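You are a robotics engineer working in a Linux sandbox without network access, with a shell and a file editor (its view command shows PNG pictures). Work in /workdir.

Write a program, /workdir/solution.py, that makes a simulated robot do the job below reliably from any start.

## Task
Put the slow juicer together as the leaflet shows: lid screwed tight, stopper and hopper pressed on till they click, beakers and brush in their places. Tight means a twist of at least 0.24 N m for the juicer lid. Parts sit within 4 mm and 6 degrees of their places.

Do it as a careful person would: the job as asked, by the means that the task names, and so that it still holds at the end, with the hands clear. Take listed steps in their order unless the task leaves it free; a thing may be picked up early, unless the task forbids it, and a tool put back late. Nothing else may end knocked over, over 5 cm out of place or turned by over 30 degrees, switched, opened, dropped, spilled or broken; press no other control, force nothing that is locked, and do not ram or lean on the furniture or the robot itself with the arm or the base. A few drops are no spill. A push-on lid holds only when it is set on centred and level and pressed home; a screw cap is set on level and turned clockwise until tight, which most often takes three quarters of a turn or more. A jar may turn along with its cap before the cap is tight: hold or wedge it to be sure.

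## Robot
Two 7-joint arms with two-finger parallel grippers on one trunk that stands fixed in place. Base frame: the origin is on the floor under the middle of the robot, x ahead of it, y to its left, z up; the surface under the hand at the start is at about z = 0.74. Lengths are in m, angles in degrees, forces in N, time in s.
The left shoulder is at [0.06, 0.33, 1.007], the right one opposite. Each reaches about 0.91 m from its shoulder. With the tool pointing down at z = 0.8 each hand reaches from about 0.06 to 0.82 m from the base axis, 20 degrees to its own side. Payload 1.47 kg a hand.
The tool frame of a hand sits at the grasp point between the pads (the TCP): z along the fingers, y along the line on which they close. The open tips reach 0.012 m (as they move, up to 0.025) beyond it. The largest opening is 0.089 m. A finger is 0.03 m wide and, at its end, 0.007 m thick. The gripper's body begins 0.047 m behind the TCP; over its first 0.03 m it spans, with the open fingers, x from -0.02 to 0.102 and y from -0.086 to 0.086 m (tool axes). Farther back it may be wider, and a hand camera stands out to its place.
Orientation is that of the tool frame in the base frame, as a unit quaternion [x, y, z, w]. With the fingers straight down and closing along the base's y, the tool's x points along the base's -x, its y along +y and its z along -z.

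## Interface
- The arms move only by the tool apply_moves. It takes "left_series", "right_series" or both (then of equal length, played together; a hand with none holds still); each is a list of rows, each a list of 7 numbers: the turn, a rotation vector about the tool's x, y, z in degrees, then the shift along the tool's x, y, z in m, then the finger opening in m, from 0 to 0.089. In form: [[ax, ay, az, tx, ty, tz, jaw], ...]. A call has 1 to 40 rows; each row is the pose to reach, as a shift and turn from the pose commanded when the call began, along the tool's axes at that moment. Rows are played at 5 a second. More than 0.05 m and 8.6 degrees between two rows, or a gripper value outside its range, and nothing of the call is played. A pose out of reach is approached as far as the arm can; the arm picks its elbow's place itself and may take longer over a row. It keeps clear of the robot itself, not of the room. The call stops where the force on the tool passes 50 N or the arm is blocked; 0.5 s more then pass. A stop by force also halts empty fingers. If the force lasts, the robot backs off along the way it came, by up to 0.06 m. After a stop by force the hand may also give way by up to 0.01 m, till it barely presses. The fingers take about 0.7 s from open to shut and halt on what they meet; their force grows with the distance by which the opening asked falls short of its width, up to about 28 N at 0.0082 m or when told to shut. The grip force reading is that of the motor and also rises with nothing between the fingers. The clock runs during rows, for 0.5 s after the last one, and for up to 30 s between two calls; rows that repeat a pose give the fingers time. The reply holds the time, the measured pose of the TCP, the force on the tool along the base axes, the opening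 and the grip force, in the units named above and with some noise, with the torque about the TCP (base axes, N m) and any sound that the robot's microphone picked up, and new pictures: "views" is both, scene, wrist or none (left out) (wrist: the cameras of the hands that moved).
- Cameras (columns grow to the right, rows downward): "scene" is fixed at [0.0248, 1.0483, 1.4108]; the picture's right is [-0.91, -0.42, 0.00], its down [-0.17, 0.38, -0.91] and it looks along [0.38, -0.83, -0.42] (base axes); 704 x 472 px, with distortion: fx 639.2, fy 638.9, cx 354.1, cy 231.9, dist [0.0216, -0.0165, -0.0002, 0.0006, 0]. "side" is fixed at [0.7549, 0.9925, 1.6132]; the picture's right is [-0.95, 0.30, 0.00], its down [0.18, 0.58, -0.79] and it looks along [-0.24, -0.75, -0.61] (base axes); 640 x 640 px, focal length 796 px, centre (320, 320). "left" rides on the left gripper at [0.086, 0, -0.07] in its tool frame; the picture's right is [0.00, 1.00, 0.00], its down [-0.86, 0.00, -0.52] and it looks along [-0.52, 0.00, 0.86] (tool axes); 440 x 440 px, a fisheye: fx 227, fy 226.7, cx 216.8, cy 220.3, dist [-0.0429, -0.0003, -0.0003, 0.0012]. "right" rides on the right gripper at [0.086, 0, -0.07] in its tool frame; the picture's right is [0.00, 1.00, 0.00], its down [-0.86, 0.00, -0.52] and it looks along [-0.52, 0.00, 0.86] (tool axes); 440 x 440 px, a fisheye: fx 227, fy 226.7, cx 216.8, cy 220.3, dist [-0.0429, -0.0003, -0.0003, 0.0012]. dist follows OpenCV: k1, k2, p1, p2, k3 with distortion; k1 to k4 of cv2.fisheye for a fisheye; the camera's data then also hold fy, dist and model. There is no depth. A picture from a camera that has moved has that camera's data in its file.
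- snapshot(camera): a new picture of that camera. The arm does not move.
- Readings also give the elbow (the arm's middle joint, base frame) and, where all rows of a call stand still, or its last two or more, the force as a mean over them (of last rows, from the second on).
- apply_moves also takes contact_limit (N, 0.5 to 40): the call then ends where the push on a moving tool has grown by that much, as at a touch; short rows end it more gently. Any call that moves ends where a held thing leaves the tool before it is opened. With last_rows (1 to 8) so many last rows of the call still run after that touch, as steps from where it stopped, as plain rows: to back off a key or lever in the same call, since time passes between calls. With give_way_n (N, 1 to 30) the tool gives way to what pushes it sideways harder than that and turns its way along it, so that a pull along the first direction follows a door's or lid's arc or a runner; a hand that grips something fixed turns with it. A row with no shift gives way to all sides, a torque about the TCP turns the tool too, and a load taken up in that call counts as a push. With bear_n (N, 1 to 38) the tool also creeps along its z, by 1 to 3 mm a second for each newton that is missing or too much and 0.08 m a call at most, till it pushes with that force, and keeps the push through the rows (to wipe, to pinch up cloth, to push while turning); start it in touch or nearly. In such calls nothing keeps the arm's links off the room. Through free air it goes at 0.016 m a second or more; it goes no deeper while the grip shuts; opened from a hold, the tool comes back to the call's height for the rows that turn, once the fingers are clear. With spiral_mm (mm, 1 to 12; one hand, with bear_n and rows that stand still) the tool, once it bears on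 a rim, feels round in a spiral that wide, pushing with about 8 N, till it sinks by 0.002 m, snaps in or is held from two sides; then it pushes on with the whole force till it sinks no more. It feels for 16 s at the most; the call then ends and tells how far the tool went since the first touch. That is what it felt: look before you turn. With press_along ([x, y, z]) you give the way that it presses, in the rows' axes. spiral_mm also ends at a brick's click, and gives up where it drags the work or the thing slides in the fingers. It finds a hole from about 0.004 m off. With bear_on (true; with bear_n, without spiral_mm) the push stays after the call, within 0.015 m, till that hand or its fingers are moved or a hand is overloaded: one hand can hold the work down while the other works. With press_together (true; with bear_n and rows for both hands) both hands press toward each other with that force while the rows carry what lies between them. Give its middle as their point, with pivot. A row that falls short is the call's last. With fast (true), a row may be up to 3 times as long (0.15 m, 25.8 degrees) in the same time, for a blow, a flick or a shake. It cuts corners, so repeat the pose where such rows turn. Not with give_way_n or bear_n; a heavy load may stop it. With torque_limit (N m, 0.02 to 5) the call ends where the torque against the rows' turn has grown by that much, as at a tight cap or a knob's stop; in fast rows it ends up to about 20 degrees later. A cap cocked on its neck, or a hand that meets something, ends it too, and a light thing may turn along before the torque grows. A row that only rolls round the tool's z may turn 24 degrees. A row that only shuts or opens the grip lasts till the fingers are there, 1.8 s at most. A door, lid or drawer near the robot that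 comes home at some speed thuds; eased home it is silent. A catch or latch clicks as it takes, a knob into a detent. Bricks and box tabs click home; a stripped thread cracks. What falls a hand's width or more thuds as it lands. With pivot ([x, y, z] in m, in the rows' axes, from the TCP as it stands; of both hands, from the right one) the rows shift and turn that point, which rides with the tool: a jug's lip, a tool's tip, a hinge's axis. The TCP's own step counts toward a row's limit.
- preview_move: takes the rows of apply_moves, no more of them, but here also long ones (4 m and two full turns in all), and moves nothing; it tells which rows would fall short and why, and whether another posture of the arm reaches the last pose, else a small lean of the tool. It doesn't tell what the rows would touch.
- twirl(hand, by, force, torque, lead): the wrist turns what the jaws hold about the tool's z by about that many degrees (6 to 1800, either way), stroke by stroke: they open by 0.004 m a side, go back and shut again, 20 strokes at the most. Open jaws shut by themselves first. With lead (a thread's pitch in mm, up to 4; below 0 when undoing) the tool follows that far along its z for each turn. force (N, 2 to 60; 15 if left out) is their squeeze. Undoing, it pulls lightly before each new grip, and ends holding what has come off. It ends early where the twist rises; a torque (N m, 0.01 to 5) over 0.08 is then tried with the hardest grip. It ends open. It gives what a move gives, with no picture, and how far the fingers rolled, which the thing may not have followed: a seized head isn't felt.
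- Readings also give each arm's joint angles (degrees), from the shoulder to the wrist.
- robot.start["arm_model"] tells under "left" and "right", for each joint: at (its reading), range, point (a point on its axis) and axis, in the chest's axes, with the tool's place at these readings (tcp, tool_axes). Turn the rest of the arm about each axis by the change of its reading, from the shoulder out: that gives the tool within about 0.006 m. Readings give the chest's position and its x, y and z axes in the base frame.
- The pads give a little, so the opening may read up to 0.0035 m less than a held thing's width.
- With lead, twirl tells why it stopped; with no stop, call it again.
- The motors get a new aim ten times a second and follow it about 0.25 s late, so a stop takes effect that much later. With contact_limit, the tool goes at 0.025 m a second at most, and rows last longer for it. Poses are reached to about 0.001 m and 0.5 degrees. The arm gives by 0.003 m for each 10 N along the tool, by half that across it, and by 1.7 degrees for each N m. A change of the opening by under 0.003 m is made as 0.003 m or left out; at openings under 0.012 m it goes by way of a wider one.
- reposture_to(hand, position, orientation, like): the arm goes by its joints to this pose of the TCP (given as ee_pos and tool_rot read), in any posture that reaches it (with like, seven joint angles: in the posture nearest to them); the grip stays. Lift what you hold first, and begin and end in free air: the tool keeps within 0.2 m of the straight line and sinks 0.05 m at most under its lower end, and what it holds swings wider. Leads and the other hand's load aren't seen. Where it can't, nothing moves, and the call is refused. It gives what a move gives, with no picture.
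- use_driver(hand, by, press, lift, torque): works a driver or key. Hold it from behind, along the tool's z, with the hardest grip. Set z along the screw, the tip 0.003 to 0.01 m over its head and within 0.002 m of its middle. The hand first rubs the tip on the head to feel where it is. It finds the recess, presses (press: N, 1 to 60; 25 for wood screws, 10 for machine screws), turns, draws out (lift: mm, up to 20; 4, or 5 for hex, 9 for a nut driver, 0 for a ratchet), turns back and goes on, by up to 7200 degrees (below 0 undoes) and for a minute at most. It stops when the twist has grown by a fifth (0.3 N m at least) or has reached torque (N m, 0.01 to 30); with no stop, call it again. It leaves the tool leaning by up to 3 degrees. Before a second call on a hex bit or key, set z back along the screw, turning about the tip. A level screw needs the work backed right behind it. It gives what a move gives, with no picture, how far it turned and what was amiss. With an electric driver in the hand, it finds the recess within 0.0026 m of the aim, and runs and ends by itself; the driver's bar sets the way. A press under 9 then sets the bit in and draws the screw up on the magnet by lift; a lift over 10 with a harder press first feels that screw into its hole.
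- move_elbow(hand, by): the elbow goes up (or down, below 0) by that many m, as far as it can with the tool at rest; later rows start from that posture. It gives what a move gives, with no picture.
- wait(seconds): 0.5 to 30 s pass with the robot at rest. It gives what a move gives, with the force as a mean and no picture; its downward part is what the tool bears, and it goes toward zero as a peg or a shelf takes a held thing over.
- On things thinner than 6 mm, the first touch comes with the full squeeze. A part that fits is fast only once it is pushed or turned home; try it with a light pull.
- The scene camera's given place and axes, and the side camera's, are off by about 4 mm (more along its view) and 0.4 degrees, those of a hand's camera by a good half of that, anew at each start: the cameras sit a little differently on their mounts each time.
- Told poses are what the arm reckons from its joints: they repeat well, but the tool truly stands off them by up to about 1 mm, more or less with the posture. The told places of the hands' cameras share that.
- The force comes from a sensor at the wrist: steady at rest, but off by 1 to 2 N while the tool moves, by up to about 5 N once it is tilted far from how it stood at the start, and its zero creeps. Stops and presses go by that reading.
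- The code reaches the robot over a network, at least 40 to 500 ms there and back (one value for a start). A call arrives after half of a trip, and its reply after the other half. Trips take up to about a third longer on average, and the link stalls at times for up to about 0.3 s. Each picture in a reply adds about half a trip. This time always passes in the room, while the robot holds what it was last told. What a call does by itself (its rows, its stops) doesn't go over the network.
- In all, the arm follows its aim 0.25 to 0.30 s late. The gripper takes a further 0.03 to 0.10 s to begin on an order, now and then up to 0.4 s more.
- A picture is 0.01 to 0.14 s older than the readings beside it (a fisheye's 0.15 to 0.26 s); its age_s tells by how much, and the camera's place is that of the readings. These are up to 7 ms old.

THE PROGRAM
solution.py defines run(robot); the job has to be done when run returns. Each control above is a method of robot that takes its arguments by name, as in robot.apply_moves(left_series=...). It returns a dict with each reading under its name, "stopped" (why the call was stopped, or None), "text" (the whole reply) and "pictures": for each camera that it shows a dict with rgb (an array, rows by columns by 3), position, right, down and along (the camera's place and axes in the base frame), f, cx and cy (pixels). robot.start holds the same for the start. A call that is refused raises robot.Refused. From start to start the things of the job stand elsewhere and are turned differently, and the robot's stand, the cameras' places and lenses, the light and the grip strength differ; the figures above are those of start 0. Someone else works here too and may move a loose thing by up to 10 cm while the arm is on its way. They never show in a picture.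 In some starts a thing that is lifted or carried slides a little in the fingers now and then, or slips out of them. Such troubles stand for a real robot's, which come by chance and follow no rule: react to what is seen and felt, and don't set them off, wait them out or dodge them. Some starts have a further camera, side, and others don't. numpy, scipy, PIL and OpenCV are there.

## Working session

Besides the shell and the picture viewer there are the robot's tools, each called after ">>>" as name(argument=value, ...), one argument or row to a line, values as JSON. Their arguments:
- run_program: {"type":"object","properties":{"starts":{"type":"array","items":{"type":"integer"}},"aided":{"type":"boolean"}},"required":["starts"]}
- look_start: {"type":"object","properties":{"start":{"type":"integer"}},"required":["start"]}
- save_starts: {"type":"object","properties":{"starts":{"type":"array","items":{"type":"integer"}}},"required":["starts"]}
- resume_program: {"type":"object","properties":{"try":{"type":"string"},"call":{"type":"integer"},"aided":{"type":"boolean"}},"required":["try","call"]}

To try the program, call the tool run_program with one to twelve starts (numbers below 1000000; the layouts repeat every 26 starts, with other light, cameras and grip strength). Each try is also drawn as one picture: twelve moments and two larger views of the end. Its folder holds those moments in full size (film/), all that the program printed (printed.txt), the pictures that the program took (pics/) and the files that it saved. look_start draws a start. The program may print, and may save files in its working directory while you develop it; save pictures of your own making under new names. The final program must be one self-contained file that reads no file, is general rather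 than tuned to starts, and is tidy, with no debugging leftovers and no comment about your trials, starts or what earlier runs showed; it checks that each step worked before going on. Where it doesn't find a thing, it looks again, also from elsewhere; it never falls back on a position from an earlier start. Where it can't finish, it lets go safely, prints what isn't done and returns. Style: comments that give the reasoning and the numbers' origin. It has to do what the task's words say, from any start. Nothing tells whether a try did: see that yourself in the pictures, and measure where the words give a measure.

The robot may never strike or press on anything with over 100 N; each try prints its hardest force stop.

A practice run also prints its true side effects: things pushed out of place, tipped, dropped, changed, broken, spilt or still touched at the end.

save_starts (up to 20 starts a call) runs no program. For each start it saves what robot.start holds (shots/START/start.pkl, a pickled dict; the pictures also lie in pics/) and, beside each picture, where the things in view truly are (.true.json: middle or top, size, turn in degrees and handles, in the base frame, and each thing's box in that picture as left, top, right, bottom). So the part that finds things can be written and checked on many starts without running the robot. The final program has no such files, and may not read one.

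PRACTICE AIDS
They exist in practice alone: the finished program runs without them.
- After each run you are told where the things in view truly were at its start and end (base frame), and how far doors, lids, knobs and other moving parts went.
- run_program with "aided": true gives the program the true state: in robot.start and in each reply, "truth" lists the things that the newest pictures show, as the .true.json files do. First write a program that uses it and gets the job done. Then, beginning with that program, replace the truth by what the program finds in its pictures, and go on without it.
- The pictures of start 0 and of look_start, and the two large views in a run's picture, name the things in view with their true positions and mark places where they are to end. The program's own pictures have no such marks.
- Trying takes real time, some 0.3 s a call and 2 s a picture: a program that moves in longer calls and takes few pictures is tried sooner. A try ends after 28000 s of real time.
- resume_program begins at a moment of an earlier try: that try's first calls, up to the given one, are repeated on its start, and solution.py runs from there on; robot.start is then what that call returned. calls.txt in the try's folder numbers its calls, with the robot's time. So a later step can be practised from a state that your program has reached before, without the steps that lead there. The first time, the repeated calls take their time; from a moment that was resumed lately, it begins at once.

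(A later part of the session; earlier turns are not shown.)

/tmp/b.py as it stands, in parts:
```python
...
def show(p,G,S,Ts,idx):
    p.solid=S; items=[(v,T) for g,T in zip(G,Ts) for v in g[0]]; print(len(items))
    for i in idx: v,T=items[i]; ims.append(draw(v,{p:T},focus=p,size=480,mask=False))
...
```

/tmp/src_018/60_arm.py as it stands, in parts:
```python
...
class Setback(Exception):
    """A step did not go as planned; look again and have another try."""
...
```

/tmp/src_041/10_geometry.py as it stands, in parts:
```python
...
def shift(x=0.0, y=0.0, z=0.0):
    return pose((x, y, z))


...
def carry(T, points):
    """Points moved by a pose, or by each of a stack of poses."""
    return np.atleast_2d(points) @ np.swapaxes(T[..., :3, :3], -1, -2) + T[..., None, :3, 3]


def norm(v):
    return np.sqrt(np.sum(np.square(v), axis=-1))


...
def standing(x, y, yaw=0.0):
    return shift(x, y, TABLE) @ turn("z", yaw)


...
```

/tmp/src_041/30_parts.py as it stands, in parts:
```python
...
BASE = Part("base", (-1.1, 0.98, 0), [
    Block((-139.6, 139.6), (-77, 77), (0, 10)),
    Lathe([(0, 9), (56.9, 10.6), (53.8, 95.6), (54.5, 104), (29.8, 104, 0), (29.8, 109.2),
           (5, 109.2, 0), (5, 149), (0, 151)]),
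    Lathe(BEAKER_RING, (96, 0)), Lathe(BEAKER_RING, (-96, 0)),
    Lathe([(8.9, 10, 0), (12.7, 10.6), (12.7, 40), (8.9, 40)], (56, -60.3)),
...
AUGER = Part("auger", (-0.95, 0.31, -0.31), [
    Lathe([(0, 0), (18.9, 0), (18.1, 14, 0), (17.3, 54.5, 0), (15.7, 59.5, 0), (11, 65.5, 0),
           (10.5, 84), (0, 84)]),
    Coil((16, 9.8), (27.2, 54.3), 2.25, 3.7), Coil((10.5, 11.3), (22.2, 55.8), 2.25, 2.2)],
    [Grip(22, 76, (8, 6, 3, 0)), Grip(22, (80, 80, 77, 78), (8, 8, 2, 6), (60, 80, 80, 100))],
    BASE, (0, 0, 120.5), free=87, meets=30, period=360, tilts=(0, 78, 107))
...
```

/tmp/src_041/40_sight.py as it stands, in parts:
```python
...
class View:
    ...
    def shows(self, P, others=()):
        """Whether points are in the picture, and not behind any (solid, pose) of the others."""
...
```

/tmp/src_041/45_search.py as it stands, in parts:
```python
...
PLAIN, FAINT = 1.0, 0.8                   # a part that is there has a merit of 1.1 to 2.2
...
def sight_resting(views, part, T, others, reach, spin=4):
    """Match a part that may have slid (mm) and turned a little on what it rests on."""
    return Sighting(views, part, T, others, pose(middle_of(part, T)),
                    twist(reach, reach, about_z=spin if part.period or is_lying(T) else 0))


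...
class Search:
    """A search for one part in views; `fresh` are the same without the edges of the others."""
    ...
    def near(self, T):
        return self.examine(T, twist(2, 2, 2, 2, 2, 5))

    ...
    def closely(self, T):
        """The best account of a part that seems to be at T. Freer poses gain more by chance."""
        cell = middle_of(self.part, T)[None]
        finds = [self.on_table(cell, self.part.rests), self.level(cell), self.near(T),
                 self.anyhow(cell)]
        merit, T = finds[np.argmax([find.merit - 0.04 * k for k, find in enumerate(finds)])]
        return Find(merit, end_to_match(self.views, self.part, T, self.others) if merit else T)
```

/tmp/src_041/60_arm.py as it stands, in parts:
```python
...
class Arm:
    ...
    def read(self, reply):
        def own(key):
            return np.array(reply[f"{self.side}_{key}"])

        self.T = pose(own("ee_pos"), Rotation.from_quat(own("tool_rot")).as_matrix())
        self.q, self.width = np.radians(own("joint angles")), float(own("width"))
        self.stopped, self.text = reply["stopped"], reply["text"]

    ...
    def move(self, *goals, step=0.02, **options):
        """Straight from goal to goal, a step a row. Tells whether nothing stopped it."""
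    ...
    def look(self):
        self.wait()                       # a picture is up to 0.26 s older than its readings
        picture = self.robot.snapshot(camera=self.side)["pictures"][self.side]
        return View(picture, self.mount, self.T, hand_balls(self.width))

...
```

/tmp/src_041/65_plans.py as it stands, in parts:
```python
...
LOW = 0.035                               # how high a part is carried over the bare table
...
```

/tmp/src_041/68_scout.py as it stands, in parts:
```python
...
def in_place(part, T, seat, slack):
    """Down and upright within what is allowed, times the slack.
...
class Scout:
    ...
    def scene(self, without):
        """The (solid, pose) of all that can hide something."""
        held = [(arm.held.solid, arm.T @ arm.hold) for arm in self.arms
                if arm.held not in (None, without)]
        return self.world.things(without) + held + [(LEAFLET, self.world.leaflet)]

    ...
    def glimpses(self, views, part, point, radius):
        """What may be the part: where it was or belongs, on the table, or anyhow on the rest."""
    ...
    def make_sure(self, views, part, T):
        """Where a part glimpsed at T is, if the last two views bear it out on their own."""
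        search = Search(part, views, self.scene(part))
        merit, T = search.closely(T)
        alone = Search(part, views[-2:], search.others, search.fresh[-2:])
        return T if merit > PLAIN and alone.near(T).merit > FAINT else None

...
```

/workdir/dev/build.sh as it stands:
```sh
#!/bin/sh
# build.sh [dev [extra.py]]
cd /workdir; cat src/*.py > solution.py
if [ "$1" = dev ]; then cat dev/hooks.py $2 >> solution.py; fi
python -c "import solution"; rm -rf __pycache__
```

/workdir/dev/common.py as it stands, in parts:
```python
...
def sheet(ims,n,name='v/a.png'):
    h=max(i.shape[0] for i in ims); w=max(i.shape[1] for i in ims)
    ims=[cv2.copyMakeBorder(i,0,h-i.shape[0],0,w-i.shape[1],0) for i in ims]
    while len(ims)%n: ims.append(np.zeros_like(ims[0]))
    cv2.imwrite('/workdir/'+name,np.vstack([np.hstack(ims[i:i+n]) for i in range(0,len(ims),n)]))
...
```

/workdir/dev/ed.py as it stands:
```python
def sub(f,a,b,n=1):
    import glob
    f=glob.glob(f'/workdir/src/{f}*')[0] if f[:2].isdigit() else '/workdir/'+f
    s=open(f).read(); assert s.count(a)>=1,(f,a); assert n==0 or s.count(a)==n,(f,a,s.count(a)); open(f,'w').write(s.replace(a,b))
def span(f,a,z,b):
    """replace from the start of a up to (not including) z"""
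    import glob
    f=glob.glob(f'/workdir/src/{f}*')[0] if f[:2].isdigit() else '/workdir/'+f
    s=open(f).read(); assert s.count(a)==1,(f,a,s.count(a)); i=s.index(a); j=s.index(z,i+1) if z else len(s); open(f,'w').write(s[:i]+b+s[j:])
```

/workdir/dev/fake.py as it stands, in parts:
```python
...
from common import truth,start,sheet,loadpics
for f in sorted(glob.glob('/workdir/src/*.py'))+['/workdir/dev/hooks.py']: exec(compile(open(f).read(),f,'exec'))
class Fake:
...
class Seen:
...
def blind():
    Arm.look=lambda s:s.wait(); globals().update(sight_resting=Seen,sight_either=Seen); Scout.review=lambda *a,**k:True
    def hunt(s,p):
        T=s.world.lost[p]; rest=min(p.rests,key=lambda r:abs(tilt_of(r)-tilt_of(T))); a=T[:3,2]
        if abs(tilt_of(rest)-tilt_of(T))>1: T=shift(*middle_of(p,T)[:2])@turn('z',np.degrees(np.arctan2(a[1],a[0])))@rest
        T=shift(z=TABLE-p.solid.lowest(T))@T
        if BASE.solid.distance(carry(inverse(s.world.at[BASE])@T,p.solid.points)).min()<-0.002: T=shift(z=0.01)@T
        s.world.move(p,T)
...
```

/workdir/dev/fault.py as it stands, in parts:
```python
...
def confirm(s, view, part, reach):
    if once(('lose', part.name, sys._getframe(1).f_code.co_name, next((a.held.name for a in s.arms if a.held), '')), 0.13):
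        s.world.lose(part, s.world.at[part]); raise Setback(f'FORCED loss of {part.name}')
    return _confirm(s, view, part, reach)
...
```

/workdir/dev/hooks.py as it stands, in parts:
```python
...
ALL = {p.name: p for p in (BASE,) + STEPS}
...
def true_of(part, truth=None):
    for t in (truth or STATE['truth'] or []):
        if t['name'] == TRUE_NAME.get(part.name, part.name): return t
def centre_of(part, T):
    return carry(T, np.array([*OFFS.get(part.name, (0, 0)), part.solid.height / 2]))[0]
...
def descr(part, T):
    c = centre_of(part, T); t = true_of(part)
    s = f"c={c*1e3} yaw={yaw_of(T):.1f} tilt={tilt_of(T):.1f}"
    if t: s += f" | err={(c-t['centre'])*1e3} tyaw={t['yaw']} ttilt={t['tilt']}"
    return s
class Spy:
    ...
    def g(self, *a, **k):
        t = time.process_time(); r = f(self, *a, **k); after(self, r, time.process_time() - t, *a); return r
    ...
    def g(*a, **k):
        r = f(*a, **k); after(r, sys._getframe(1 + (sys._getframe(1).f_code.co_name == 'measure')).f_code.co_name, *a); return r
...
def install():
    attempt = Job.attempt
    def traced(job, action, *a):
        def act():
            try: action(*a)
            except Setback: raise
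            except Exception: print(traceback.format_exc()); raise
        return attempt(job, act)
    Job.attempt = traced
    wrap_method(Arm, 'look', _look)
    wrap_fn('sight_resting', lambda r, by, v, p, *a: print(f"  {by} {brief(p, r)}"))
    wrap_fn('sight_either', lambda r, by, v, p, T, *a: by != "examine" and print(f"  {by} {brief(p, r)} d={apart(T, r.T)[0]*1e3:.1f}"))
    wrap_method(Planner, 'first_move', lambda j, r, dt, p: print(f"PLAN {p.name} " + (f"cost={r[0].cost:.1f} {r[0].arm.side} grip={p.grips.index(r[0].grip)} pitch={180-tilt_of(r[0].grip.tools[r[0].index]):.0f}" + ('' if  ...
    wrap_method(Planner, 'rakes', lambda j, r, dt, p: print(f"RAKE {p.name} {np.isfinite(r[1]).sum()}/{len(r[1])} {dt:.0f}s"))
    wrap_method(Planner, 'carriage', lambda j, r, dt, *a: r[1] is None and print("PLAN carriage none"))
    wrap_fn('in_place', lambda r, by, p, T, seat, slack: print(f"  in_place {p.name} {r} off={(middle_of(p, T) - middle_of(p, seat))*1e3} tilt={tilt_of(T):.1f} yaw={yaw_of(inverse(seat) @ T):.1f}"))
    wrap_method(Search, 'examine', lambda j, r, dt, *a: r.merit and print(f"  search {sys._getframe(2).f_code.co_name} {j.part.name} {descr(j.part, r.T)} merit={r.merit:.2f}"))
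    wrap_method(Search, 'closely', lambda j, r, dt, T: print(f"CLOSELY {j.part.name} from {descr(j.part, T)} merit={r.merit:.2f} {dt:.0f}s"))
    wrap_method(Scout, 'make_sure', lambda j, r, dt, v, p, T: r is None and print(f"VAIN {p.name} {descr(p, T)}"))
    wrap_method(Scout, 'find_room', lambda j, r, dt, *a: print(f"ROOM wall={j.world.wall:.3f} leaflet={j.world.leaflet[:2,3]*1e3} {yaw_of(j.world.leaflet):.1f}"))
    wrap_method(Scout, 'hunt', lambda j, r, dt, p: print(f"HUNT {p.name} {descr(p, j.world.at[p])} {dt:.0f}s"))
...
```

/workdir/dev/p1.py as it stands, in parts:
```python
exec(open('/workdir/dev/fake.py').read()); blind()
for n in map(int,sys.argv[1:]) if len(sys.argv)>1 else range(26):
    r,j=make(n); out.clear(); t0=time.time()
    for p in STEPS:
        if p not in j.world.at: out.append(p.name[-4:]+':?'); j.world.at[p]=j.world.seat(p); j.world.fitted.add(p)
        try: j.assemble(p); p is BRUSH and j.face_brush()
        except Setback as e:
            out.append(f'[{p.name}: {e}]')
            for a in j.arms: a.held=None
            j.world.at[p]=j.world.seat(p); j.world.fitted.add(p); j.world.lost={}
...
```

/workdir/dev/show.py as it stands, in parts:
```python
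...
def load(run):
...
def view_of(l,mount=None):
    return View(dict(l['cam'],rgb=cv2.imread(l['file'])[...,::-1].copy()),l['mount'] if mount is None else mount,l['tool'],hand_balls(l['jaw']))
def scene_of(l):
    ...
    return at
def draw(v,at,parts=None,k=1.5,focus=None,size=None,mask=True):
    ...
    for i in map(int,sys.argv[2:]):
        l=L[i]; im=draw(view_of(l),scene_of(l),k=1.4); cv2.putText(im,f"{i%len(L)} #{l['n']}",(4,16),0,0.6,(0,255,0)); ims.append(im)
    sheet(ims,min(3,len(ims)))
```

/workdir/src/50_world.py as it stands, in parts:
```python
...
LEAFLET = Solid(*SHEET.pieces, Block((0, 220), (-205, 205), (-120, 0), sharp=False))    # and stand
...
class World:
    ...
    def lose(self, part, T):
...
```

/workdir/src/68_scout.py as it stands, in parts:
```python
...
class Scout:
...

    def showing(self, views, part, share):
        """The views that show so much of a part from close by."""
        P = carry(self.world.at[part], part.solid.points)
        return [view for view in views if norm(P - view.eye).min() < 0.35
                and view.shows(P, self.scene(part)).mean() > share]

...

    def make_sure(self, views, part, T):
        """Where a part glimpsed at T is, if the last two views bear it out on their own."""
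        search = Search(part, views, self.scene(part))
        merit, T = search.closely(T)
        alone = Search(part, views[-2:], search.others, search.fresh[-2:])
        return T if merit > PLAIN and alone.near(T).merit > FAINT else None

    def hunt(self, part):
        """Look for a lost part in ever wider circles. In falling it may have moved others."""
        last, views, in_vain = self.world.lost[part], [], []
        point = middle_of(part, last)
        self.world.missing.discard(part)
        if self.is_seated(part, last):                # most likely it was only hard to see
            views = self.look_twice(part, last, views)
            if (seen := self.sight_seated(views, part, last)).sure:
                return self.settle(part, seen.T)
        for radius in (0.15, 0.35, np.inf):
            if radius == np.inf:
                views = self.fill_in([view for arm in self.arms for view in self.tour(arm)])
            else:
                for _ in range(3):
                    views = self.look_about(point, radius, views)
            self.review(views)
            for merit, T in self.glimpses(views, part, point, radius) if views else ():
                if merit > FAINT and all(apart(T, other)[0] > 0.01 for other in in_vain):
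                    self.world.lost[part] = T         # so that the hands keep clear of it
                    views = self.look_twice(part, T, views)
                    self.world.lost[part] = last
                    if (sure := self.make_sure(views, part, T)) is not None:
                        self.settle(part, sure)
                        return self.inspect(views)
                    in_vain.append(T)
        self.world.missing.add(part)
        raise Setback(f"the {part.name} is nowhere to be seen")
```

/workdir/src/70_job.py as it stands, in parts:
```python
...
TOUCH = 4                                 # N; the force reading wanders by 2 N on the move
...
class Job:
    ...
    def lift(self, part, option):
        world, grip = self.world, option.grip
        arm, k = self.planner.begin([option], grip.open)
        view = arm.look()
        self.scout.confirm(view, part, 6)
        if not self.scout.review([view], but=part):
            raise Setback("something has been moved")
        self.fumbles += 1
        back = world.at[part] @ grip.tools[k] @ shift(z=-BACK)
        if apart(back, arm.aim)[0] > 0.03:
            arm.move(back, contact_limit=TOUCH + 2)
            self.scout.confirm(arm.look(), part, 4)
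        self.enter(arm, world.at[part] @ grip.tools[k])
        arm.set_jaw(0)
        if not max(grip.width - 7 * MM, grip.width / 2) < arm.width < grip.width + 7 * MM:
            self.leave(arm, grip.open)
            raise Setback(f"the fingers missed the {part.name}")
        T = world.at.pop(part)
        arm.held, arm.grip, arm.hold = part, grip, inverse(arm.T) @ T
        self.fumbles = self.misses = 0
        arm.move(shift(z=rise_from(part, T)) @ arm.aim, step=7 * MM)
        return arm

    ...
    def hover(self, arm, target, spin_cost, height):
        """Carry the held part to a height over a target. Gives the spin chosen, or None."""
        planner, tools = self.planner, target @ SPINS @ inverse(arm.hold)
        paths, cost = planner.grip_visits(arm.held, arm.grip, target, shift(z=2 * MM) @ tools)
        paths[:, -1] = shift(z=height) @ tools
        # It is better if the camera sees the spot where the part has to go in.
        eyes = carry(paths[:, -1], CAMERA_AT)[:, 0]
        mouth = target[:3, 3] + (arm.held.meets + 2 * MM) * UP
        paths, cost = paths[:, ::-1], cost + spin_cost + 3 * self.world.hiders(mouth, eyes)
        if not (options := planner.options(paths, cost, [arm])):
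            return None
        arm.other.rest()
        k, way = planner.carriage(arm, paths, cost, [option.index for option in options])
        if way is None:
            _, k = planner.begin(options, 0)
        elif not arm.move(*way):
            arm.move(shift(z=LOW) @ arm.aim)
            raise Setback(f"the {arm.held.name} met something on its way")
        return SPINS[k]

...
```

```bash
cd /workdir && export OMP_NUM_THREADS=1; nproc; awk '/^    #/{n=$1} /auger/ && !/review auger/ || /review auger.*UNSURE/{print n, substr($0,1,150)}' runs/045_start312/printed.txt | head -44; cat > dev/bs.py <<'E'
# base check from partial views at pick-up looks: score where it is, and where it is not
exec(open('/workdir/dev/show.py').read())
from multiprocessing import Pool
def one(run):
    L=load(run); out=[]; rng=np.random.default_rng(0)
    for l,nx in zip(L,L[1:]):
        if l['held'] or not nx['held'] or not l['file'] or 'base' not in l['at'] or l['lost']: continue
        v=view_of(l); at=scene_of(l); fitted=[ALL[n] for n in l['fitted']]
        t=true_of(BASE,l['truth']); moved=t is not None and norm(centre_of(BASE,at[BASE])[:2]-t['centre'][:2])>0.01
        for k in range(3):
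            a=rng.uniform(0,7); D=shift(*(rng.uniform(.04,.1)*np.array([np.cos(a),np.sin(a)]))) if k else np.eye(4)
            at2={p:(D@T if p in fitted else T) for p,T in at.items()}
            oth=[(p.solid,T) for p,T in at2.items() if p is not BASE]+[(LEAFLET,l['leaflet'])]
            P=carry(at2[BASE],BASE.solid.points); s=sight_resting([v],BASE,at2[BASE],oth,2)
            out.append((run,l['n'],k>0 or moved,v.shows(P,oth).mean(),norm(P-v.eye).min(),s.score,s.count))
    return out
with Pool(4) as p: R=sum(p.map(one,sys.argv[1:]),[])
pickle.dump(R,open('/tmp/bs.pkl','wb'))
A=np.array([r[2:] for r in R],float)
for lo,hi in ((0,15),(15,40),(40,80),(80,150),(150,250),(250,2000)):
    for m in (0,1):
        s=A[(A[:,0]==m)&(A[:,4]>=lo)&(A[:,4]<hi)]
        if len(s): print(lo,hi,'moved' if m else 'there',len(s),'share %.2f'%s[:,1].mean(),'>.75&near',((s[:,1]>.75)&(s[:,2]<.35)).sum(),'score',np.round(np.percentile(s[:,3],[0,5,50,95,100])*100),'sure',(s[:,3]>.38).sum())
E
timeout 560 python dev/bs.py 45.312 45.313 45.314 45.349 44.323 39.191 39.197 29.26 29.27 29.28 29.31 29.40 29.48 26.20 26.21 26.22 26.23 26.24 26.25
```

```text
1
#25   search <genexpr> auger c=[723.9 -48.2 782. ] yaw=49.9 tilt=0.0 | err=[ 0.9 -0.2  0. ] tyaw=81.0 ttilt=0 merit=1.45
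#25   search <genexpr> auger c=[723.8 -48.2 782. ] yaw=60.5 tilt=0.0 | err=[ 0.8 -0.2  0. ] tyaw=81.0 ttilt=0 merit=1.47
#25   survey auger s=0.54 n=667 c=[722.9 -47.5 782. ] yaw=62.9 tilt=0.0 | err=[-0.1  0.5  0. ] tyaw=81.0 ttilt=0
#70   review auger s=0.37 n=108 UNSURE c=[724.3 -48.9 782. ] yaw=64.2 tilt=0.0 | err=[-0.7  0.1  0. ] tyaw=83.0 ttilt=0
#78   in_place auger False off=[  97.4  -33.2 -120.5] tilt=0.0 yaw=152.8
#90   search <genexpr> auger c=[724.6 -49.5 782. ] yaw=54.5 tilt=0.0 | err=[-0.4 -0.5  0. ] tyaw=83.0 ttilt=0 merit=1.36
#90   search <genexpr> auger c=[724.5 -49.4 782. ] yaw=58.5 tilt=0.0 | err=[-0.5 -0.4  0. ] tyaw=83.0 ttilt=0 merit=1.33
#90   search <genexpr> auger c=[724.7 -49.5 782. ] yaw=48.2 tilt=0.0 | err=[-0.3 -0.5  0. ] tyaw=83.0 ttilt=0 merit=1.38
#90   search near auger c=[724.9 -49.  781.5] yaw=31.9 tilt=0.3 | err=[-0.1 -0.  -0.5] tyaw=83.0 ttilt=0 merit=1.34
#97   search <genexpr> auger c=[724.6 -49.4 782. ] yaw=54.9 tilt=0.0 | err=[-0.4 -0.4  0. ] tyaw=83.0 ttilt=0 merit=1.25
#97   search <genexpr> auger c=[725.7 -49.6 781.9] yaw=-23.7 tilt=0.0 | err=[ 0.7 -0.6 -0.1] tyaw=83.0 ttilt=0 merit=1.24
#97   search near auger c=[724.7 -49.2 781.1] yaw=49.8 tilt=0.1 | err=[-0.3 -0.2 -0.9] tyaw=83.0 ttilt=0 merit=1.24
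#97   search <genexpr> auger c=[724.8 -49.  781.2] yaw=42.9 tilt=0.3 | err=[-0.2 -0.  -0.8] tyaw=83.0 ttilt=0 merit=1.24
#97 CLOSELY auger from c=[724.7 -49.5 782. ] yaw=48.2 tilt=0.0 | err=[-0.3 -0.5  0. ] tyaw=83.0 ttilt=0 merit=1.25 16s
#97 VAIN auger c=[724.7 -49.5 782. ] yaw=48.2 tilt=0.0 | err=[-0.3 -0.5  0. ] tyaw=83.0 ttilt=0
#97   search <genexpr> auger c=[724.8 -49.1 781.3] yaw=37.9 tilt=0.3 | err=[-0.2 -0.1 -0.7] tyaw=83.0 ttilt=0 merit=1.35
#97   search <genexpr> auger c=[724.7 -49.1 781.6] yaw=62.9 tilt=0.2 | err=[-0.3 -0.1 -0.4] tyaw=83.0 ttilt=0 merit=1.34
#97   search <genexpr> auger c=[724.9 -49.  781.3] yaw=40.0 tilt=0.3 | err=[-0.1 -0.  -0.7] tyaw=83.0 ttilt=0 merit=1.35
#97   search <genexpr> auger c=[724.8 -49.  781.3] yaw=54.2 tilt=0.2 | err=[-0.2 -0.  -0.7] tyaw=83.0 ttilt=0 merit=1.36
#108   search <genexpr> auger c=[724.4 -49.5 782. ] yaw=83.8 tilt=0.0 | err=[-0.6 -0.5  0. ] tyaw=83.0 ttilt=0 merit=1.36
#108   search near auger c=[724.8 -49.2 780.9] yaw=38.9 tilt=0.4 | err=[-0.2 -0.2 -1.1] tyaw=83.0 ttilt=0 merit=1.40
#108   search <genexpr> auger c=[724.8 -49.2 781. ] yaw=42.6 tilt=0.3 | err=[-0.2 -0.2 -1. ] tyaw=83.0 ttilt=0 merit=1.42
#108   search <genexpr> auger c=[724.6 -49.3 781.5] yaw=60.7 tilt=0.2 | err=[-0.4 -0.3 -0.5] tyaw=83.0 ttilt=0 merit=1.41
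#108   search <genexpr> auger c=[724.4 -49.4 782. ] yaw=75.8 tilt=0.1 | err=[-0.6 -0.4  0. ] tyaw=83.0 ttilt=0 merit=1.40
#136   search <genexpr> auger c=[725.2 -48.9 782. ] yaw=49.5 tilt=0.0 | err=[0.2 0.1 0. ] tyaw=83.0 ttilt=0 merit=1.17
#136   search near auger c=[726.4 -48.3 780.2] yaw=21.2 tilt=0.5 | err=[ 1.4  0.7 -1.8] tyaw=83.0 ttilt=0 merit=1.25
#136 Setback: the auger is nowhere to be seen
#340   in_place auger False off=[  97.4  -33.1 -120.5] tilt=0.0 yaw=152.7
#355   search <genexpr> auger c=[726.4 -49.2 782. ] yaw=-15.5 tilt=0.0 | err=[ 1.4 -0.2  0. ] tyaw=83.0 ttilt=0 merit=1.15
#355   search near auger c=[726.3 -49.1 781.3] yaw=-13.3 tilt=0.3 | err=[ 1.3 -0.1 -0.7] tyaw=83.0 ttilt=0 merit=1.15
#363 CLOSELY auger from c=[726.3 -49.1 781.3] yaw=-13.3 tilt=0.3 | err=[ 1.3 -0.1 -0.7] tyaw=83.0 ttilt=0 merit=0.00 18s
#363 VAIN auger c=[726.3 -49.1 781.3] yaw=-13.3 tilt=0.3 | err=[ 1.3 -0.1 -0.7] tyaw=83.0 ttilt=0
#363   search <genexpr> auger c=[726.5 -49.2 781.4] yaw=-22.0 tilt=0.0 | err=[ 1.5 -0.2 -0.6] tyaw=83.0 ttilt=0 merit=1.19
#375   search <genexpr> auger c=[724.6 -49.8 782. ] yaw=76.0 tilt=0.0 | err=[-0.4 -0.8  0. ] tyaw=83.0 ttilt=0 merit=1.12
#375   search <genexpr> auger c=[724.8 -49.9 782. ] yaw=59.3 tilt=0.0 | err=[-0.2 -0.9  0. ] tyaw=83.0 ttilt=0 merit=1.15
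#375   search <genexpr> auger c=[724.9 -49.9 782. ] yaw=54.7 tilt=0.0 | err=[-0.1 -0.9  0. ] tyaw=83.0 ttilt=0 merit=1.15
#375   search near auger c=[724.7 -49.8 781.7] yaw=61.8 tilt=0.8 | err=[-0.3 -0.8 -0.3] tyaw=83.0 ttilt=0 merit=1.14
#375   search <genexpr> auger c=[724.7 -49.8 781.7] yaw=61.8 tilt=0.8 | err=[-0.3 -0.8 -0.3] tyaw=83.0 ttilt=0 merit=1.14
#375   search <genexpr> auger c=[725.7 -49.7 781.2] yaw=-15.8 tilt=1.3 | err=[ 0.7 -0.7 -0.8] tyaw=83.0 ttilt=0 merit=1.14
#375   search <genexpr> auger c=[725.9 -49.6 781.8] yaw=-11.7 tilt=0.7 | err=[ 0.9 -0.6 -0.2] tyaw=83.0 ttilt=0 merit=1.14
#375   search <genexpr> auger c=[724.9 -49.7 781.1] yaw=44.0 tilt=1.0 | err=[-0.1 -0.7 -0.9] tyaw=83.0 ttilt=0 merit=1.13
#425   search near auger c=[724.3 -49.1 781.8] yaw=53.7 tilt=0.4 | err=[-0.7 -0.1 -0.2] tyaw=83.0 ttilt=0 merit=1.08
#425   search <genexpr> auger c=[811.6 597.4 772. ] yaw=62.8 tilt=34.4 | err=[ 86.6 646.4 -10. ] tyaw=83.0 ttilt=0 merit=1.06
#425   search <genexpr> auger c=[810.5 600.1 768.9] yaw=-165.4 tilt=135.1 | err=[ 85.5 649.1 -13.1] tyaw=83.0 ttilt=0 merit=0.82
0 15 there 20 share 0.00 >.75&near 0 score [0. 0. 0. 0. 0.] sure 0
0 15 moved 58 share 0.00 >.75&near 0 score [ 0.  0.  0. 27. 47.] sure 1
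15 40 there 7 share 0.01 >.75&near 0 score [61. 63. 81. 91. 91.] sure 7
15 40 moved 13 share 0.01 >.75&near 0 score [-28. -15.  19.  42.  46.] sure 2
40 80 there 7 share 0.06 >.75&near 0 score [55. 57. 80. 90. 92.] sure 7
40 80 moved 29 share 0.04 >.75&near 0 score [-4. -3. 23. 40. 91.] sure 2
80 150 there 25 share 0.12 >.75&near 0 score [50. 52. 69. 87. 89.] sure 25
80 150 moved 44 share 0.12 >.75&near 0 score [-9. -7. 10. 37. 79.] sure 2
150 250 there 43 share 0.24 >.75&near 0 score [50. 56. 72. 86. 90.] sure 43
150 250 moved 83 share 0.23 >.75&near 0 score [-6. -2. 13. 31. 47.] sure 1
250 2000 there 125 share 0.51 >.75&near 6 score [47. 54. 69. 81. 89.] sure 125
250 2000 moved 233 share 0.50 >.75&near 17 score [-6. -1.  8. 24. 34.] sure 0
```

```bash
cd /workdir && export OMP_NUM_THREADS=1; python - <<'E'
exec(open('/workdir/dev/show.py').read())
L=load('45.312'); ims=[]
for n in (92,96,358,362,430,440):
    l=[l for l in L if l['n']>=n and l['file']][0]; at=scene_of(l); at[AUGER]=standing(0.7247,-0.049); v=view_of(l)
    oth=[(p.solid,T) for p,T in at.items() if p is not AUGER]+[(LEAFLET,l['leaflet'])]
    s=sight_resting([v],AUGER,at[AUGER],oth,2); print(l['n'],v.eye*1e3,s.score,s.count)
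    im=draw(v,at,[AUGER],k=1.1,mask=False); cv2.putText(im,f"#{l['n']}",(4,16),0,0.6,(0,255,0)); ims.append(im)
sheet(ims,3)
E
awk '/^    #/{n=$1} /auger/ && /CLOSELY|VAIN|HUNT|PLAN|Setback|confirm/{print n, substr($0,1,150)}' runs/045_start312/printed.txt | tail -12; grep -n -A8 "^AUGER = " src/30_parts.py
```

```text
95 [ 488.4  -49.3 1161.7] 0.3423675879560195 81
98 [ 520.2 -168.2 1062.2] 0.4141340405922488 114
360 [ 724.5 -285.   962. ] 0.43494159526880916 130
364 [ 521.3 -167.  1161.8] 0.28130668350596466 113
430 [572.5 600.6 962.2] 0.0 0
444 [ 668.3  210.9 1097.1] 0.454264801129511 108
#136 Setback: the auger is nowhere to be seen
#363 CLOSELY auger from c=[726.3 -49.1 781.3] yaw=-13.3 tilt=0.3 | err=[ 1.3 -0.1 -0.7] tyaw=83.0 ttilt=0 merit=0.00 18s
#363 VAIN auger c=[726.3 -49.1 781.3] yaw=-13.3 tilt=0.3 | err=[ 1.3 -0.1 -0.7] tyaw=83.0 ttilt=0
#433 CLOSELY auger from c=[811.6 597.4 772. ] yaw=62.8 tilt=34.4 | err=[ 86.6 646.4 -10. ] tyaw=83.0 ttilt=0 merit=0.86 18s
#433 VAIN auger c=[811.6 597.4 772. ] yaw=62.8 tilt=34.4 | err=[ 86.6 646.4 -10. ] tyaw=83.0 ttilt=0
#433 Setback: the auger is nowhere to be seen
#471 CLOSELY auger from c=[724.2 -49.5 782. ] yaw=108.2 tilt=0.0 | err=[-0.8 -0.5  0. ] tyaw=83.0 ttilt=0 merit=1.17 15s
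#471 HUNT auger c=[724.5 -49.6 782. ] yaw=57.3 tilt=0.0 | err=[-0.5 -0.6  0. ] tyaw=83.0 ttilt=0 64s
#471 PLAN auger cost=4.4 right grip=0 pitch=30 0.7s
#476   confirm auger s=0.56 n=139 c=[724.7 -49.8 782. ] yaw=58.7 tilt=0.0 | err=[-0.3 -0.8  0. ] tyaw=83.0 ttilt=0
#487 PLAN auger cost=2.4 right grip=0 pitch=15 0.9s
#490   confirm auger s=0.75 n=136 c=[420.4 191.5 782. ] yaw=62.8 tilt=0.0 | err=[-0.6  0.5  0. ] tyaw=84.0 ttilt=0
110:AUGER = Part("auger", (-0.95, 0.31, -0.31), [
111-    Lathe([(0, 0), (18.9, 0), (18.1, 14, 0), (17.3, 54.5, 0), (15.7, 59.5, 0), (11, 65.5, 0),
112-           (10.5, 84), (0, 84)]),
113-    Coil((16, 9.8), (27.2, 54.3), 2.25, 3.7), Coil((10.5, 11.3), (22.2, 55.8), 2.25, 2.2)],
114-    [Grip(22, 76, (8, 6, 3, 0)), Grip(22, (80, 80, 77, 78), (8, 8, 2, 6), (60, 80, 80, 100))],
115-    BASE, (0, 0, 120.5), free=87, meets=30, period=360, tilts=(0, 78, 107))
116-LID = Part("juicer lid", (-0.52, -0.01, 0.04), [
117-    Lathe([(52, 0, 0), (56.2, 0), (56.2, 14), (54, 14, 0), (53.2, 35.4, 0), (50.2, 40, 0),
118-           (20.7, 40, 0), (20.7, 95), (17.3, 95), (17.3, 37, 0), (50, 34, 0)])],
```

View /workdir/v/a.png

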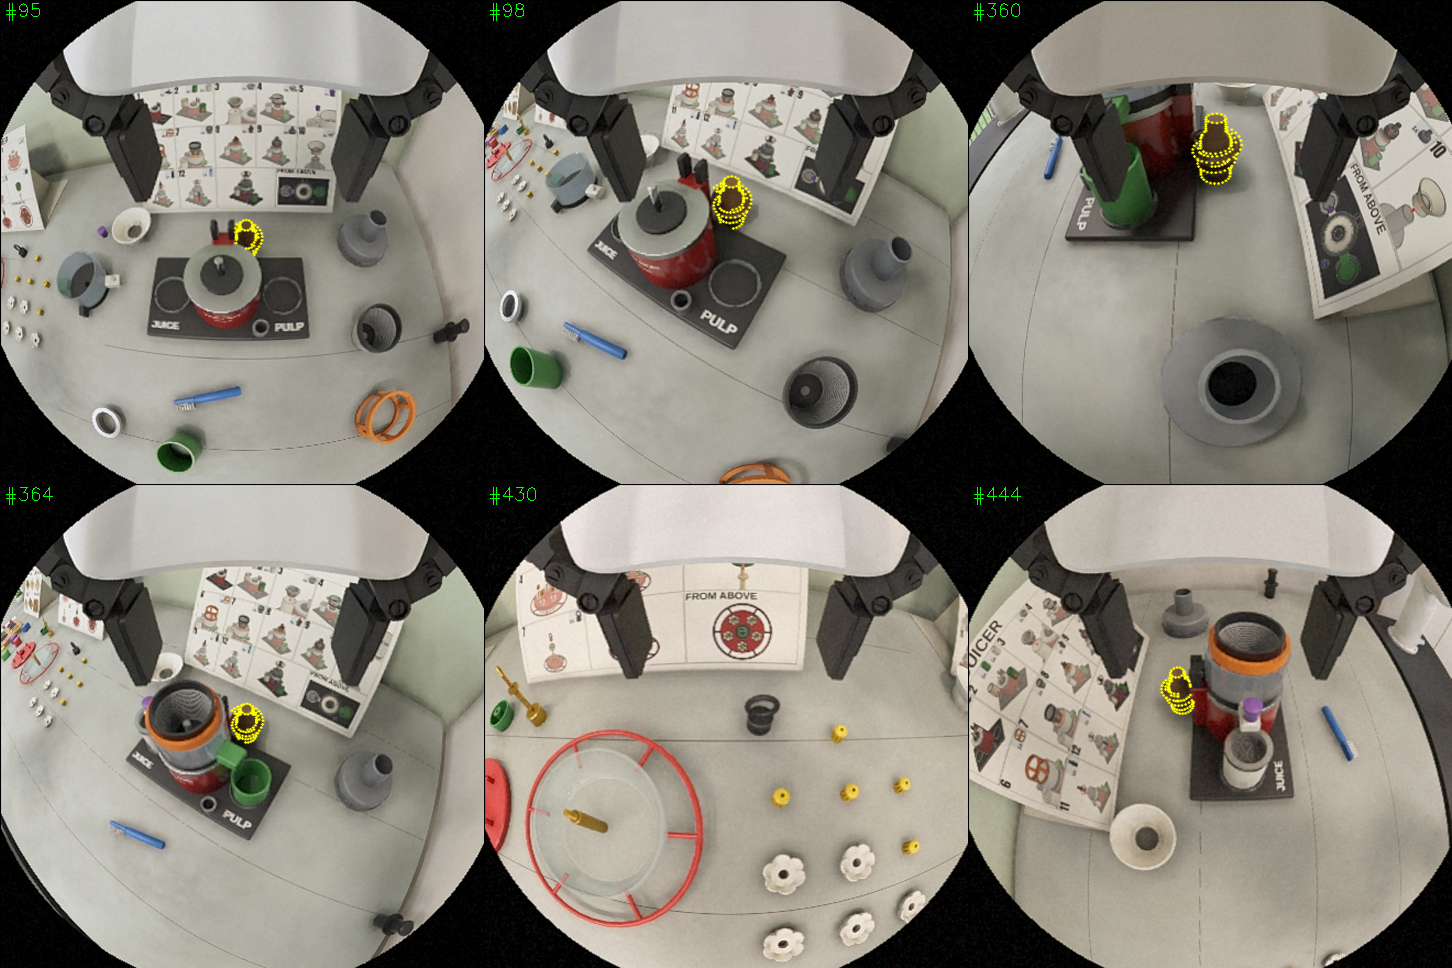

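```bash
cd /workdir && export OMP_NUM_THREADS=1 && python - <<'E'
exec(open('/workdir/dev/ed.py').read())
span('68','    def make_sure(','    def hunt(','''    def make_sure(self, views, part, glimpse):
        """Where a glimpsed part is, if the last two views bear it out on their own.

        A plain glimpse on the very spot where it was lost is no chance match, so it may stand.
        """
        search = Search(part, views, self.scene(part))
        merit, T = search.closely(glimpse.T)
        alone = Search(part, views[-2:], search.others, search.fresh[-2:])
        if merit > PLAIN and alone.near(T).merit > FAINT:
            return T
        unmoved = in_place(part, glimpse.T, self.world.lost[part], 1)
        return glimpse.T if unmoved and glimpse.merit > PLAIN else None

''')
sub('68','''            for merit, T in self.glimpses(views, part, point, radius) if views else ():
''','''            for glimpse in self.glimpses(views, part, point, radius) if views else ():
                merit, T = glimpse
''')
sub('68','self.make_sure(views, part, T))','self.make_sure(views, part, glimpse))')
sub('68','''    def showing(self''','''    def check_base(self, view):
        """A corner of the base is too little to measure it by, but it shows if it has moved."""
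        T = self.world.at[BASE]
        seen = sight_resting([view], BASE, T, self.scene(BASE), 2)
        if seen.shown and not seen.sure:
            self.world.lose(BASE, T)
            raise Setback("the base is not where it was")

    def showing(self''')
sub('70','''        view = arm.look()
        self.scout.confirm(view, part, 6)
''','''        view = arm.look()
        self.scout.check_base(view)
        self.scout.confirm(view, part, 6)
''')
sub('70','''        elif not arm.move(*way):
            arm.move(shift(z=LOW) @ arm.aim)
''','''        elif not arm.move(*way, contact_limit=2 * TOUCH):
            arm.move(shift(z=LOW) @ arm.aim)
            self.scout.check_base(arm.look())
''')
sub('dev/hooks.py','''lambda j, r, dt, v, p, T: r is None and print(f"VAIN {p.name} {descr(p, T)}"))''','''lambda j, r, dt, v, p, g: r is None and print(f"VAIN {p.name} {descr(p, g.T)}"))''')
E
sed -n '/    def travel/,$p' src/60_arm.py; sed -n '/    def begin/,/    def first_move/p' src/65_plans.py | head -120; grep -n "check_base\|confirm\|review" dev/p1.py dev/fake.py
```

```text
    def travel(self, goal):
        """Tells whether there was a way to the posture."""
        if np.abs(goal - self.q).max() < np.radians(2):
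            return True
        self.rise()
        stops = np.vstack([self.detours(self.q), self.detours(goal)])
        way = (self.route(goal, stops)
               or self.route(goal, np.vstack([stops, self.wriggles(self.q), self.wriggles(goal)])))
        for q in way:
            self.swing(q)
        return bool(way)

    def rest(self):
        if not self.travel(self.resting):
            raise Setback(f"the {self.side} arm has no clear way back")
    def begin(self, options, jaw):
        """Travel to the best option that has a clear way to it, with the other arm at rest."""
        for _, arm, index, q, _ in options[:8]:
            self.tried.append((arm, q))
            arm.other.rest()
            if jaw != arm.jaw:
                arm.rise()
                arm.set_jaw(jaw)
            if arm.travel(q):
                return arm, index
        raise Setback("no hand can get there")
dev/fake.py:44:    Arm.look=lambda s:s.wait(); globals().update(sight_resting=Seen,sight_either=Seen); Scout.review=lambda *a,**k:True
```

```bash
cd /workdir && export OMP_NUM_THREADS=1 && timeout 300 python dev/p1.py 0 | tail -3 | cut -c1-200; dev/build.sh dev
```

```text
Traceback (most recent call last):
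  File "/workdir/dev/p1.py", line 6, in <module>
    try: j.assemble(p); p is BRUSH and j.face_brush()
         ~~~~~~~~~~^^^
  File "/workdir/src/70_job.py", line 313, in assemble
    self.put(holder or self.take(part))
    ~~~~~~~~^^^^^^^^^^^^^^^^^^^^^^^^^^^
  File "/workdir/src/70_job.py", line 178, in put
    self.scout.check_place([arm.look()], part, self.scout.resting_place(part) @ spin)
    ~~~~~~~~~~~~~~~~~~~~~~^^^^^^^^^^^^^^^^^^^^^^^^^^^^^^^^^^^^^^^^^^^^^^^^^^^^^^^^^^^
  File "/workdir/src/68_scout.py", line 229, in check_place
    seen = self.sight_seated(views, part, T)
  File "/workdir/src/68_scout.py", line 200, in sight_seated
    seen.T = end_to_match(views, part, seen.T, self.scene(part))
             ~~~~~~~~~~~~^^^^^^^^^^^^^^^^^^^^^^^^^^^^^^^^^^^^^^^
  File "/workdir/src/45_search.py", line 102, in end_to_match
    return over if mouth_shade(views, over, others) > mouth_shade(views, T, others) + 0.05 else T
                   ~~~~~~~~~~~^^^^^^^^^^^^^^^^^^^^^
  File "/workdir/src/45_search.py", line 89, in mouth_shade
    shown = [P[view.shows(P, others)] for P in rings]
               ^^^^^^^^^^
AttributeError: 'NoneType' object has no attribute 'shows'
```

>>> run_program(
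  starts=[312,315,316,317],
  aided=true,
)

```text
start 312: the program ran to its end; ended at 811 s after 350 calls; force stops 0; side effects: none; picture: runs/046_start312/film.png
truly, at the start (base frame, m): juicer base middle [0.579, -0.039, 0.815], turned -92.0 degrees; juice beaker middle [0.469, 0.188, 0.775], turned -171.0 degrees; pulp beaker middle [0.348, 0.05, 0.775], turned 163.0 degrees; foam sieve middle [0.368, 0.189, 0.753], turned -131.0 degrees; juicing bowl middle [0.626, 0.274, 0.771], turned 99.0 degrees; wiper frame middle [0.383, -0.282, 0.77], turned -125.0 degrees; strainer cone middle [0.543, -0.264, 0.775], turned -95.0 degrees; auger middle [0.723, -0.048, 0.782], turned 81.0 degrees; food pusher middle [0.507, -0.455, 0.788], turned -152.0 degrees; cleaning brush middle [0.445, 0.012, 0.748], turned 20.0 degrees; spout stopper middle [0.763, 0.274, 0.751], turned 85.0 degrees; juicer lid middle [0.738, -0.293, 0.787], turned -92.0 degrees; juicer hopper middle [0.76, 0.185, 0.761], turned 90.0 degrees
truly, at the end (base frame, m): juicer base middle [0.579, -0.039, 0.815], turned -92.0 degrees; juice beaker middle [0.583, 0.057, 0.787], turned 164.0 degrees; pulp beaker middle [0.577, -0.135, 0.787], turned 134.0 degrees; foam sieve middle [0.584, 0.056, 0.817], turned -150.0 degrees; juicing bowl middle [0.59, -0.037, 0.876], turned -92.0 degrees; wiper frame middle [0.58, -0.039, 0.888], turned -90.0 degrees; strainer cone middle [0.58, -0.038, 0.893], turned -92.0 degrees; auger middle [0.58, -0.037, 0.903], turned 77.0 degrees; food pusher middle [0.58, -0.038, 0.998], turned -107.0 degrees; cleaning brush middle [0.52, -0.093, 0.808], turned -93.0 degrees; spout stopper middle [0.583, 0.036, 0.878], turned 39.0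 degrees; juicer lid middle [0.581, -0.038, 0.944], turned 85.0 degrees; juicer hopper middle [0.581, -0.038, 0.999], turned 88.0 degrees; feeder flower middle [0.485, 0.415, 0.746], turned -44.0 degrees; feeder flower middle [0.485, 0.485, 0.746], turned -67.0 degrees; bee guard middle [0.555, 0.415, 0.748], turned 90.0 degrees

start 315: the program ran to its end; ended at 935 s after 425 calls; force stops 0; side effects: none; picture: runs/046_start315/film.png
truly, at the start (base frame, m): juicer base middle [0.594, -0.018, 0.815], turned -90.0 degrees; juice beaker middle [0.309, 0.176, 0.775], turned 174.0 degrees; pulp beaker middle [0.587, -0.221, 0.775], turned 118.0 degrees; foam sieve middle [0.424, 0.2, 0.753], turned -132.0 degrees; juicing bowl middle [0.614, 0.255, 0.771], turned -83.0 degrees; wiper frame middle [0.463, -0.38, 0.77], turned 85.0 degrees; strainer cone middle [0.306, -0.194, 0.775], turned 51.0 degrees; auger middle [0.743, -0.169, 0.782], turned 13.0 degrees; food pusher middle [0.609, -0.353, 0.788], turned -167.0 degrees; cleaning brush middle [0.426, -0.009, 0.748], turned 34.0 degrees; spout stopper middle [0.72, 0.076, 0.751], turned -80.0 degrees; juicer lid middle [0.802, -0.373, 0.787], turned -95.0 degrees; juicer hopper middle [0.751, 0.2, 0.761], turned 91.0 degrees
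truly, at the end (base frame, m): juicer base middle [0.594, -0.018, 0.815], turned -90.0 degrees; juice beaker middle [0.594, 0.077, 0.787], turned -159.0 degrees; pulp beaker middle [0.594, -0.114, 0.787], turned 113.0 degrees; foam sieve middle [0.594, 0.077, 0.817], turned -149.0 degrees; juicing bowl middle [0.604, -0.016, 0.876], turned -90.0 degrees; wiper frame middle [0.594, -0.016, 0.888], turned 2.0 degrees; strainer cone middle [0.594, -0.018, 0.893], turned 52.0 degrees; auger middle [0.595, -0.017, 0.903], turned 20.0 degrees; food pusher middle [0.595, -0.017, 0.998], turned -167.0 degrees; cleaning brush middle [0.537, -0.075, 0.808], turned -90.0 degrees; spout stopper middle [0.594, 0.057, 0.878], turned -108.0 degrees; juicer lid middle [0.595, -0.017, 0.944], turned 91.0 degrees; juicer hopper middle [0.595, -0.017, 0.999], turned 89.0 degrees; feeder flower middle [0.485, 0.415, 0.746], turned -44.0 degrees; feeder flower middle [0.485, 0.485, 0.746], turned -67.0 degrees; bee guard middle [0.555, 0.415, 0.748], turned 90.0 degrees

start 316: the program ran to its end; ended at 1272 s after 456 calls; force stops 0; side effects: none; picture: runs/046_start316/film.png
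truly, at the start (base frame, m): juicer base middle [0.643, 0.028, 0.815], turned 9.0 degrees; juice beaker middle [0.382, -0.055, 0.775], turned 95.0 degrees; pulp beaker middle [0.42, -0.159, 0.775], turned -46.0 degrees; foam sieve middle [0.433, 0.235, 0.753], turned 129.0 degrees; juicing bowl middle [0.645, 0.236, 0.771], turned -90.0 degrees; wiper frame middle [0.401, -0.294, 0.77], turned -146.0 degrees; strainer cone middle [0.554, -0.263, 0.775], turned 140.0 degrees; auger middle [0.512, -0.148, 0.782], turned -178.0 degrees; food pusher middle [0.769, -0.302, 0.788], turned -118.0 degrees; cleaning brush middle [0.449, -0.005, 0.748], turned 13.0 degrees; spout stopper middle [0.519, 0.311, 0.751], turned -9.0 degrees; juicer lid middle [0.711, -0.415, 0.787], turned -7.0 degrees; juicer hopper middle [0.76, 0.185, 0.761], turned 90.0 degrees; feeder flower middle [0.485, 0.415, 0.746], turned -44.0 degrees; bee guard middle [0.555, 0.415, 0.748], turned 90.0 degrees; feeder flower middle [0.485, 0.485, 0.746], turned -67.0 degrees
truly, at the end (base frame, m): juicer base middle [0.643, 0.028, 0.815], turned 9.0 degrees; juice beaker middle [0.549, 0.013, 0.787], turned 112.0 degrees; pulp beaker middle [0.738, 0.043, 0.787], turned -42.0 degrees; foam sieve middle [0.548, 0.012, 0.817], turned 136.0 degrees; juicing bowl middle [0.639, 0.037, 0.876], turned 8.0 degrees; wiper frame middle [0.641, 0.028, 0.888], turned -80.0 degrees; strainer cone middle [0.642, 0.028, 0.893], turned -163.0 degrees; auger middle [0.641, 0.028, 0.903], turned 179.0 degrees; food pusher middle [0.643, 0.028, 0.998], turned -125.0 degrees; cleaning brush middle [0.707, -0.02, 0.808], turned 10.0 degrees; spout stopper middle [0.568, 0.017, 0.878], turned -66.0 degrees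; juicer lid middle [0.642, 0.028, 0.944], turned -135.0 degrees; juicer hopper middle [0.642, 0.028, 0.999], turned 66.0 degrees; feeder flower middle [0.485, 0.415, 0.746], turned -44.0 degrees; feeder flower middle [0.485, 0.485, 0.746], turned -67.0 degrees; bee guard middle [0.555, 0.415, 0.748], turned 90.0 degrees

start 317: the program ran to its end; ended at 997 s after 436 calls; force stops 0; side effects: none; picture: runs/046_start317/film.png
truly, at the start (base frame, m): juicer base middle [0.584, -0.023, 0.815], turned 85.0 degrees; juice beaker middle [0.333, -0.1, 0.775], turned 53.0 degrees; pulp beaker middle [0.426, -0.286, 0.775], turned 108.0 degrees; foam sieve middle [0.467, 0.262, 0.753], turned 28.0 degrees; juicing bowl middle [0.652, 0.251, 0.771], turned -95.0 degrees; wiper frame middle [0.449, -0.405, 0.77], turned -156.0 degrees; strainer cone middle [0.567, -0.256, 0.775], turned -108.0 degrees; auger middle [0.703, -0.252, 0.782], turned -99.0 degrees; food pusher middle [0.764, -0.359, 0.788], turned -115.0 degrees; cleaning brush middle [0.428, -0.043, 0.748], turned -6.0 degrees; spout stopper middle [0.423, 0.116, 0.751], turned 51.0 degrees; juicer lid middle [0.606, -0.394, 0.787], turned -83.0 degrees; juicer hopper middle [0.833, 0.294, 0.761], turned -77.0 degrees; feeder flower middle [0.485, 0.415, 0.746], turned -44.0 degrees; bee guard middle [0.555, 0.415, 0.748], turned 90.0 degrees; feeder flower middle [0.485, 0.485, 0.746], turned -67.0 degrees
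truly, at the end (base frame, m): juicer base middle [0.584, -0.023, 0.815], turned 85.0 degrees; juice beaker middle [0.576, -0.119, 0.787], turned 54.0 degrees; pulp beaker middle [0.592, 0.072, 0.787], turned 152.0 degrees; foam sieve middle [0.576, -0.119, 0.817], turned -3.0 degrees; juicing bowl middle [0.575, -0.024, 0.876], turned 85.0 degrees; wiper frame middle [0.585, -0.023, 0.888], turned 174.0 degrees; strainer cone middle [0.584, -0.024, 0.893], turned -95.0 degrees; auger middle [0.585, -0.024, 0.903], turned -68.0 degrees; food pusher middle [0.584, -0.023, 0.998], turned -108.0 degrees; cleaning brush middle [0.645, 0.028, 0.808], turned 85.0 degrees; spout stopper middle [0.578, -0.097, 0.878], turned 34.0 degrees; juicer lid middle [0.584, -0.024, 0.944], turned 105.0 degrees; juicer hopper middle [0.584, -0.024, 0.999], turned -72.0 degrees; feeder flower middle [0.485, 0.415, 0.746], turned -44.0 degrees; feeder flower middle [0.485, 0.485, 0.746], turned -67.0 degrees; bee guard middle [0.555, 0.415, 0.748], turned 90.0 degrees
```

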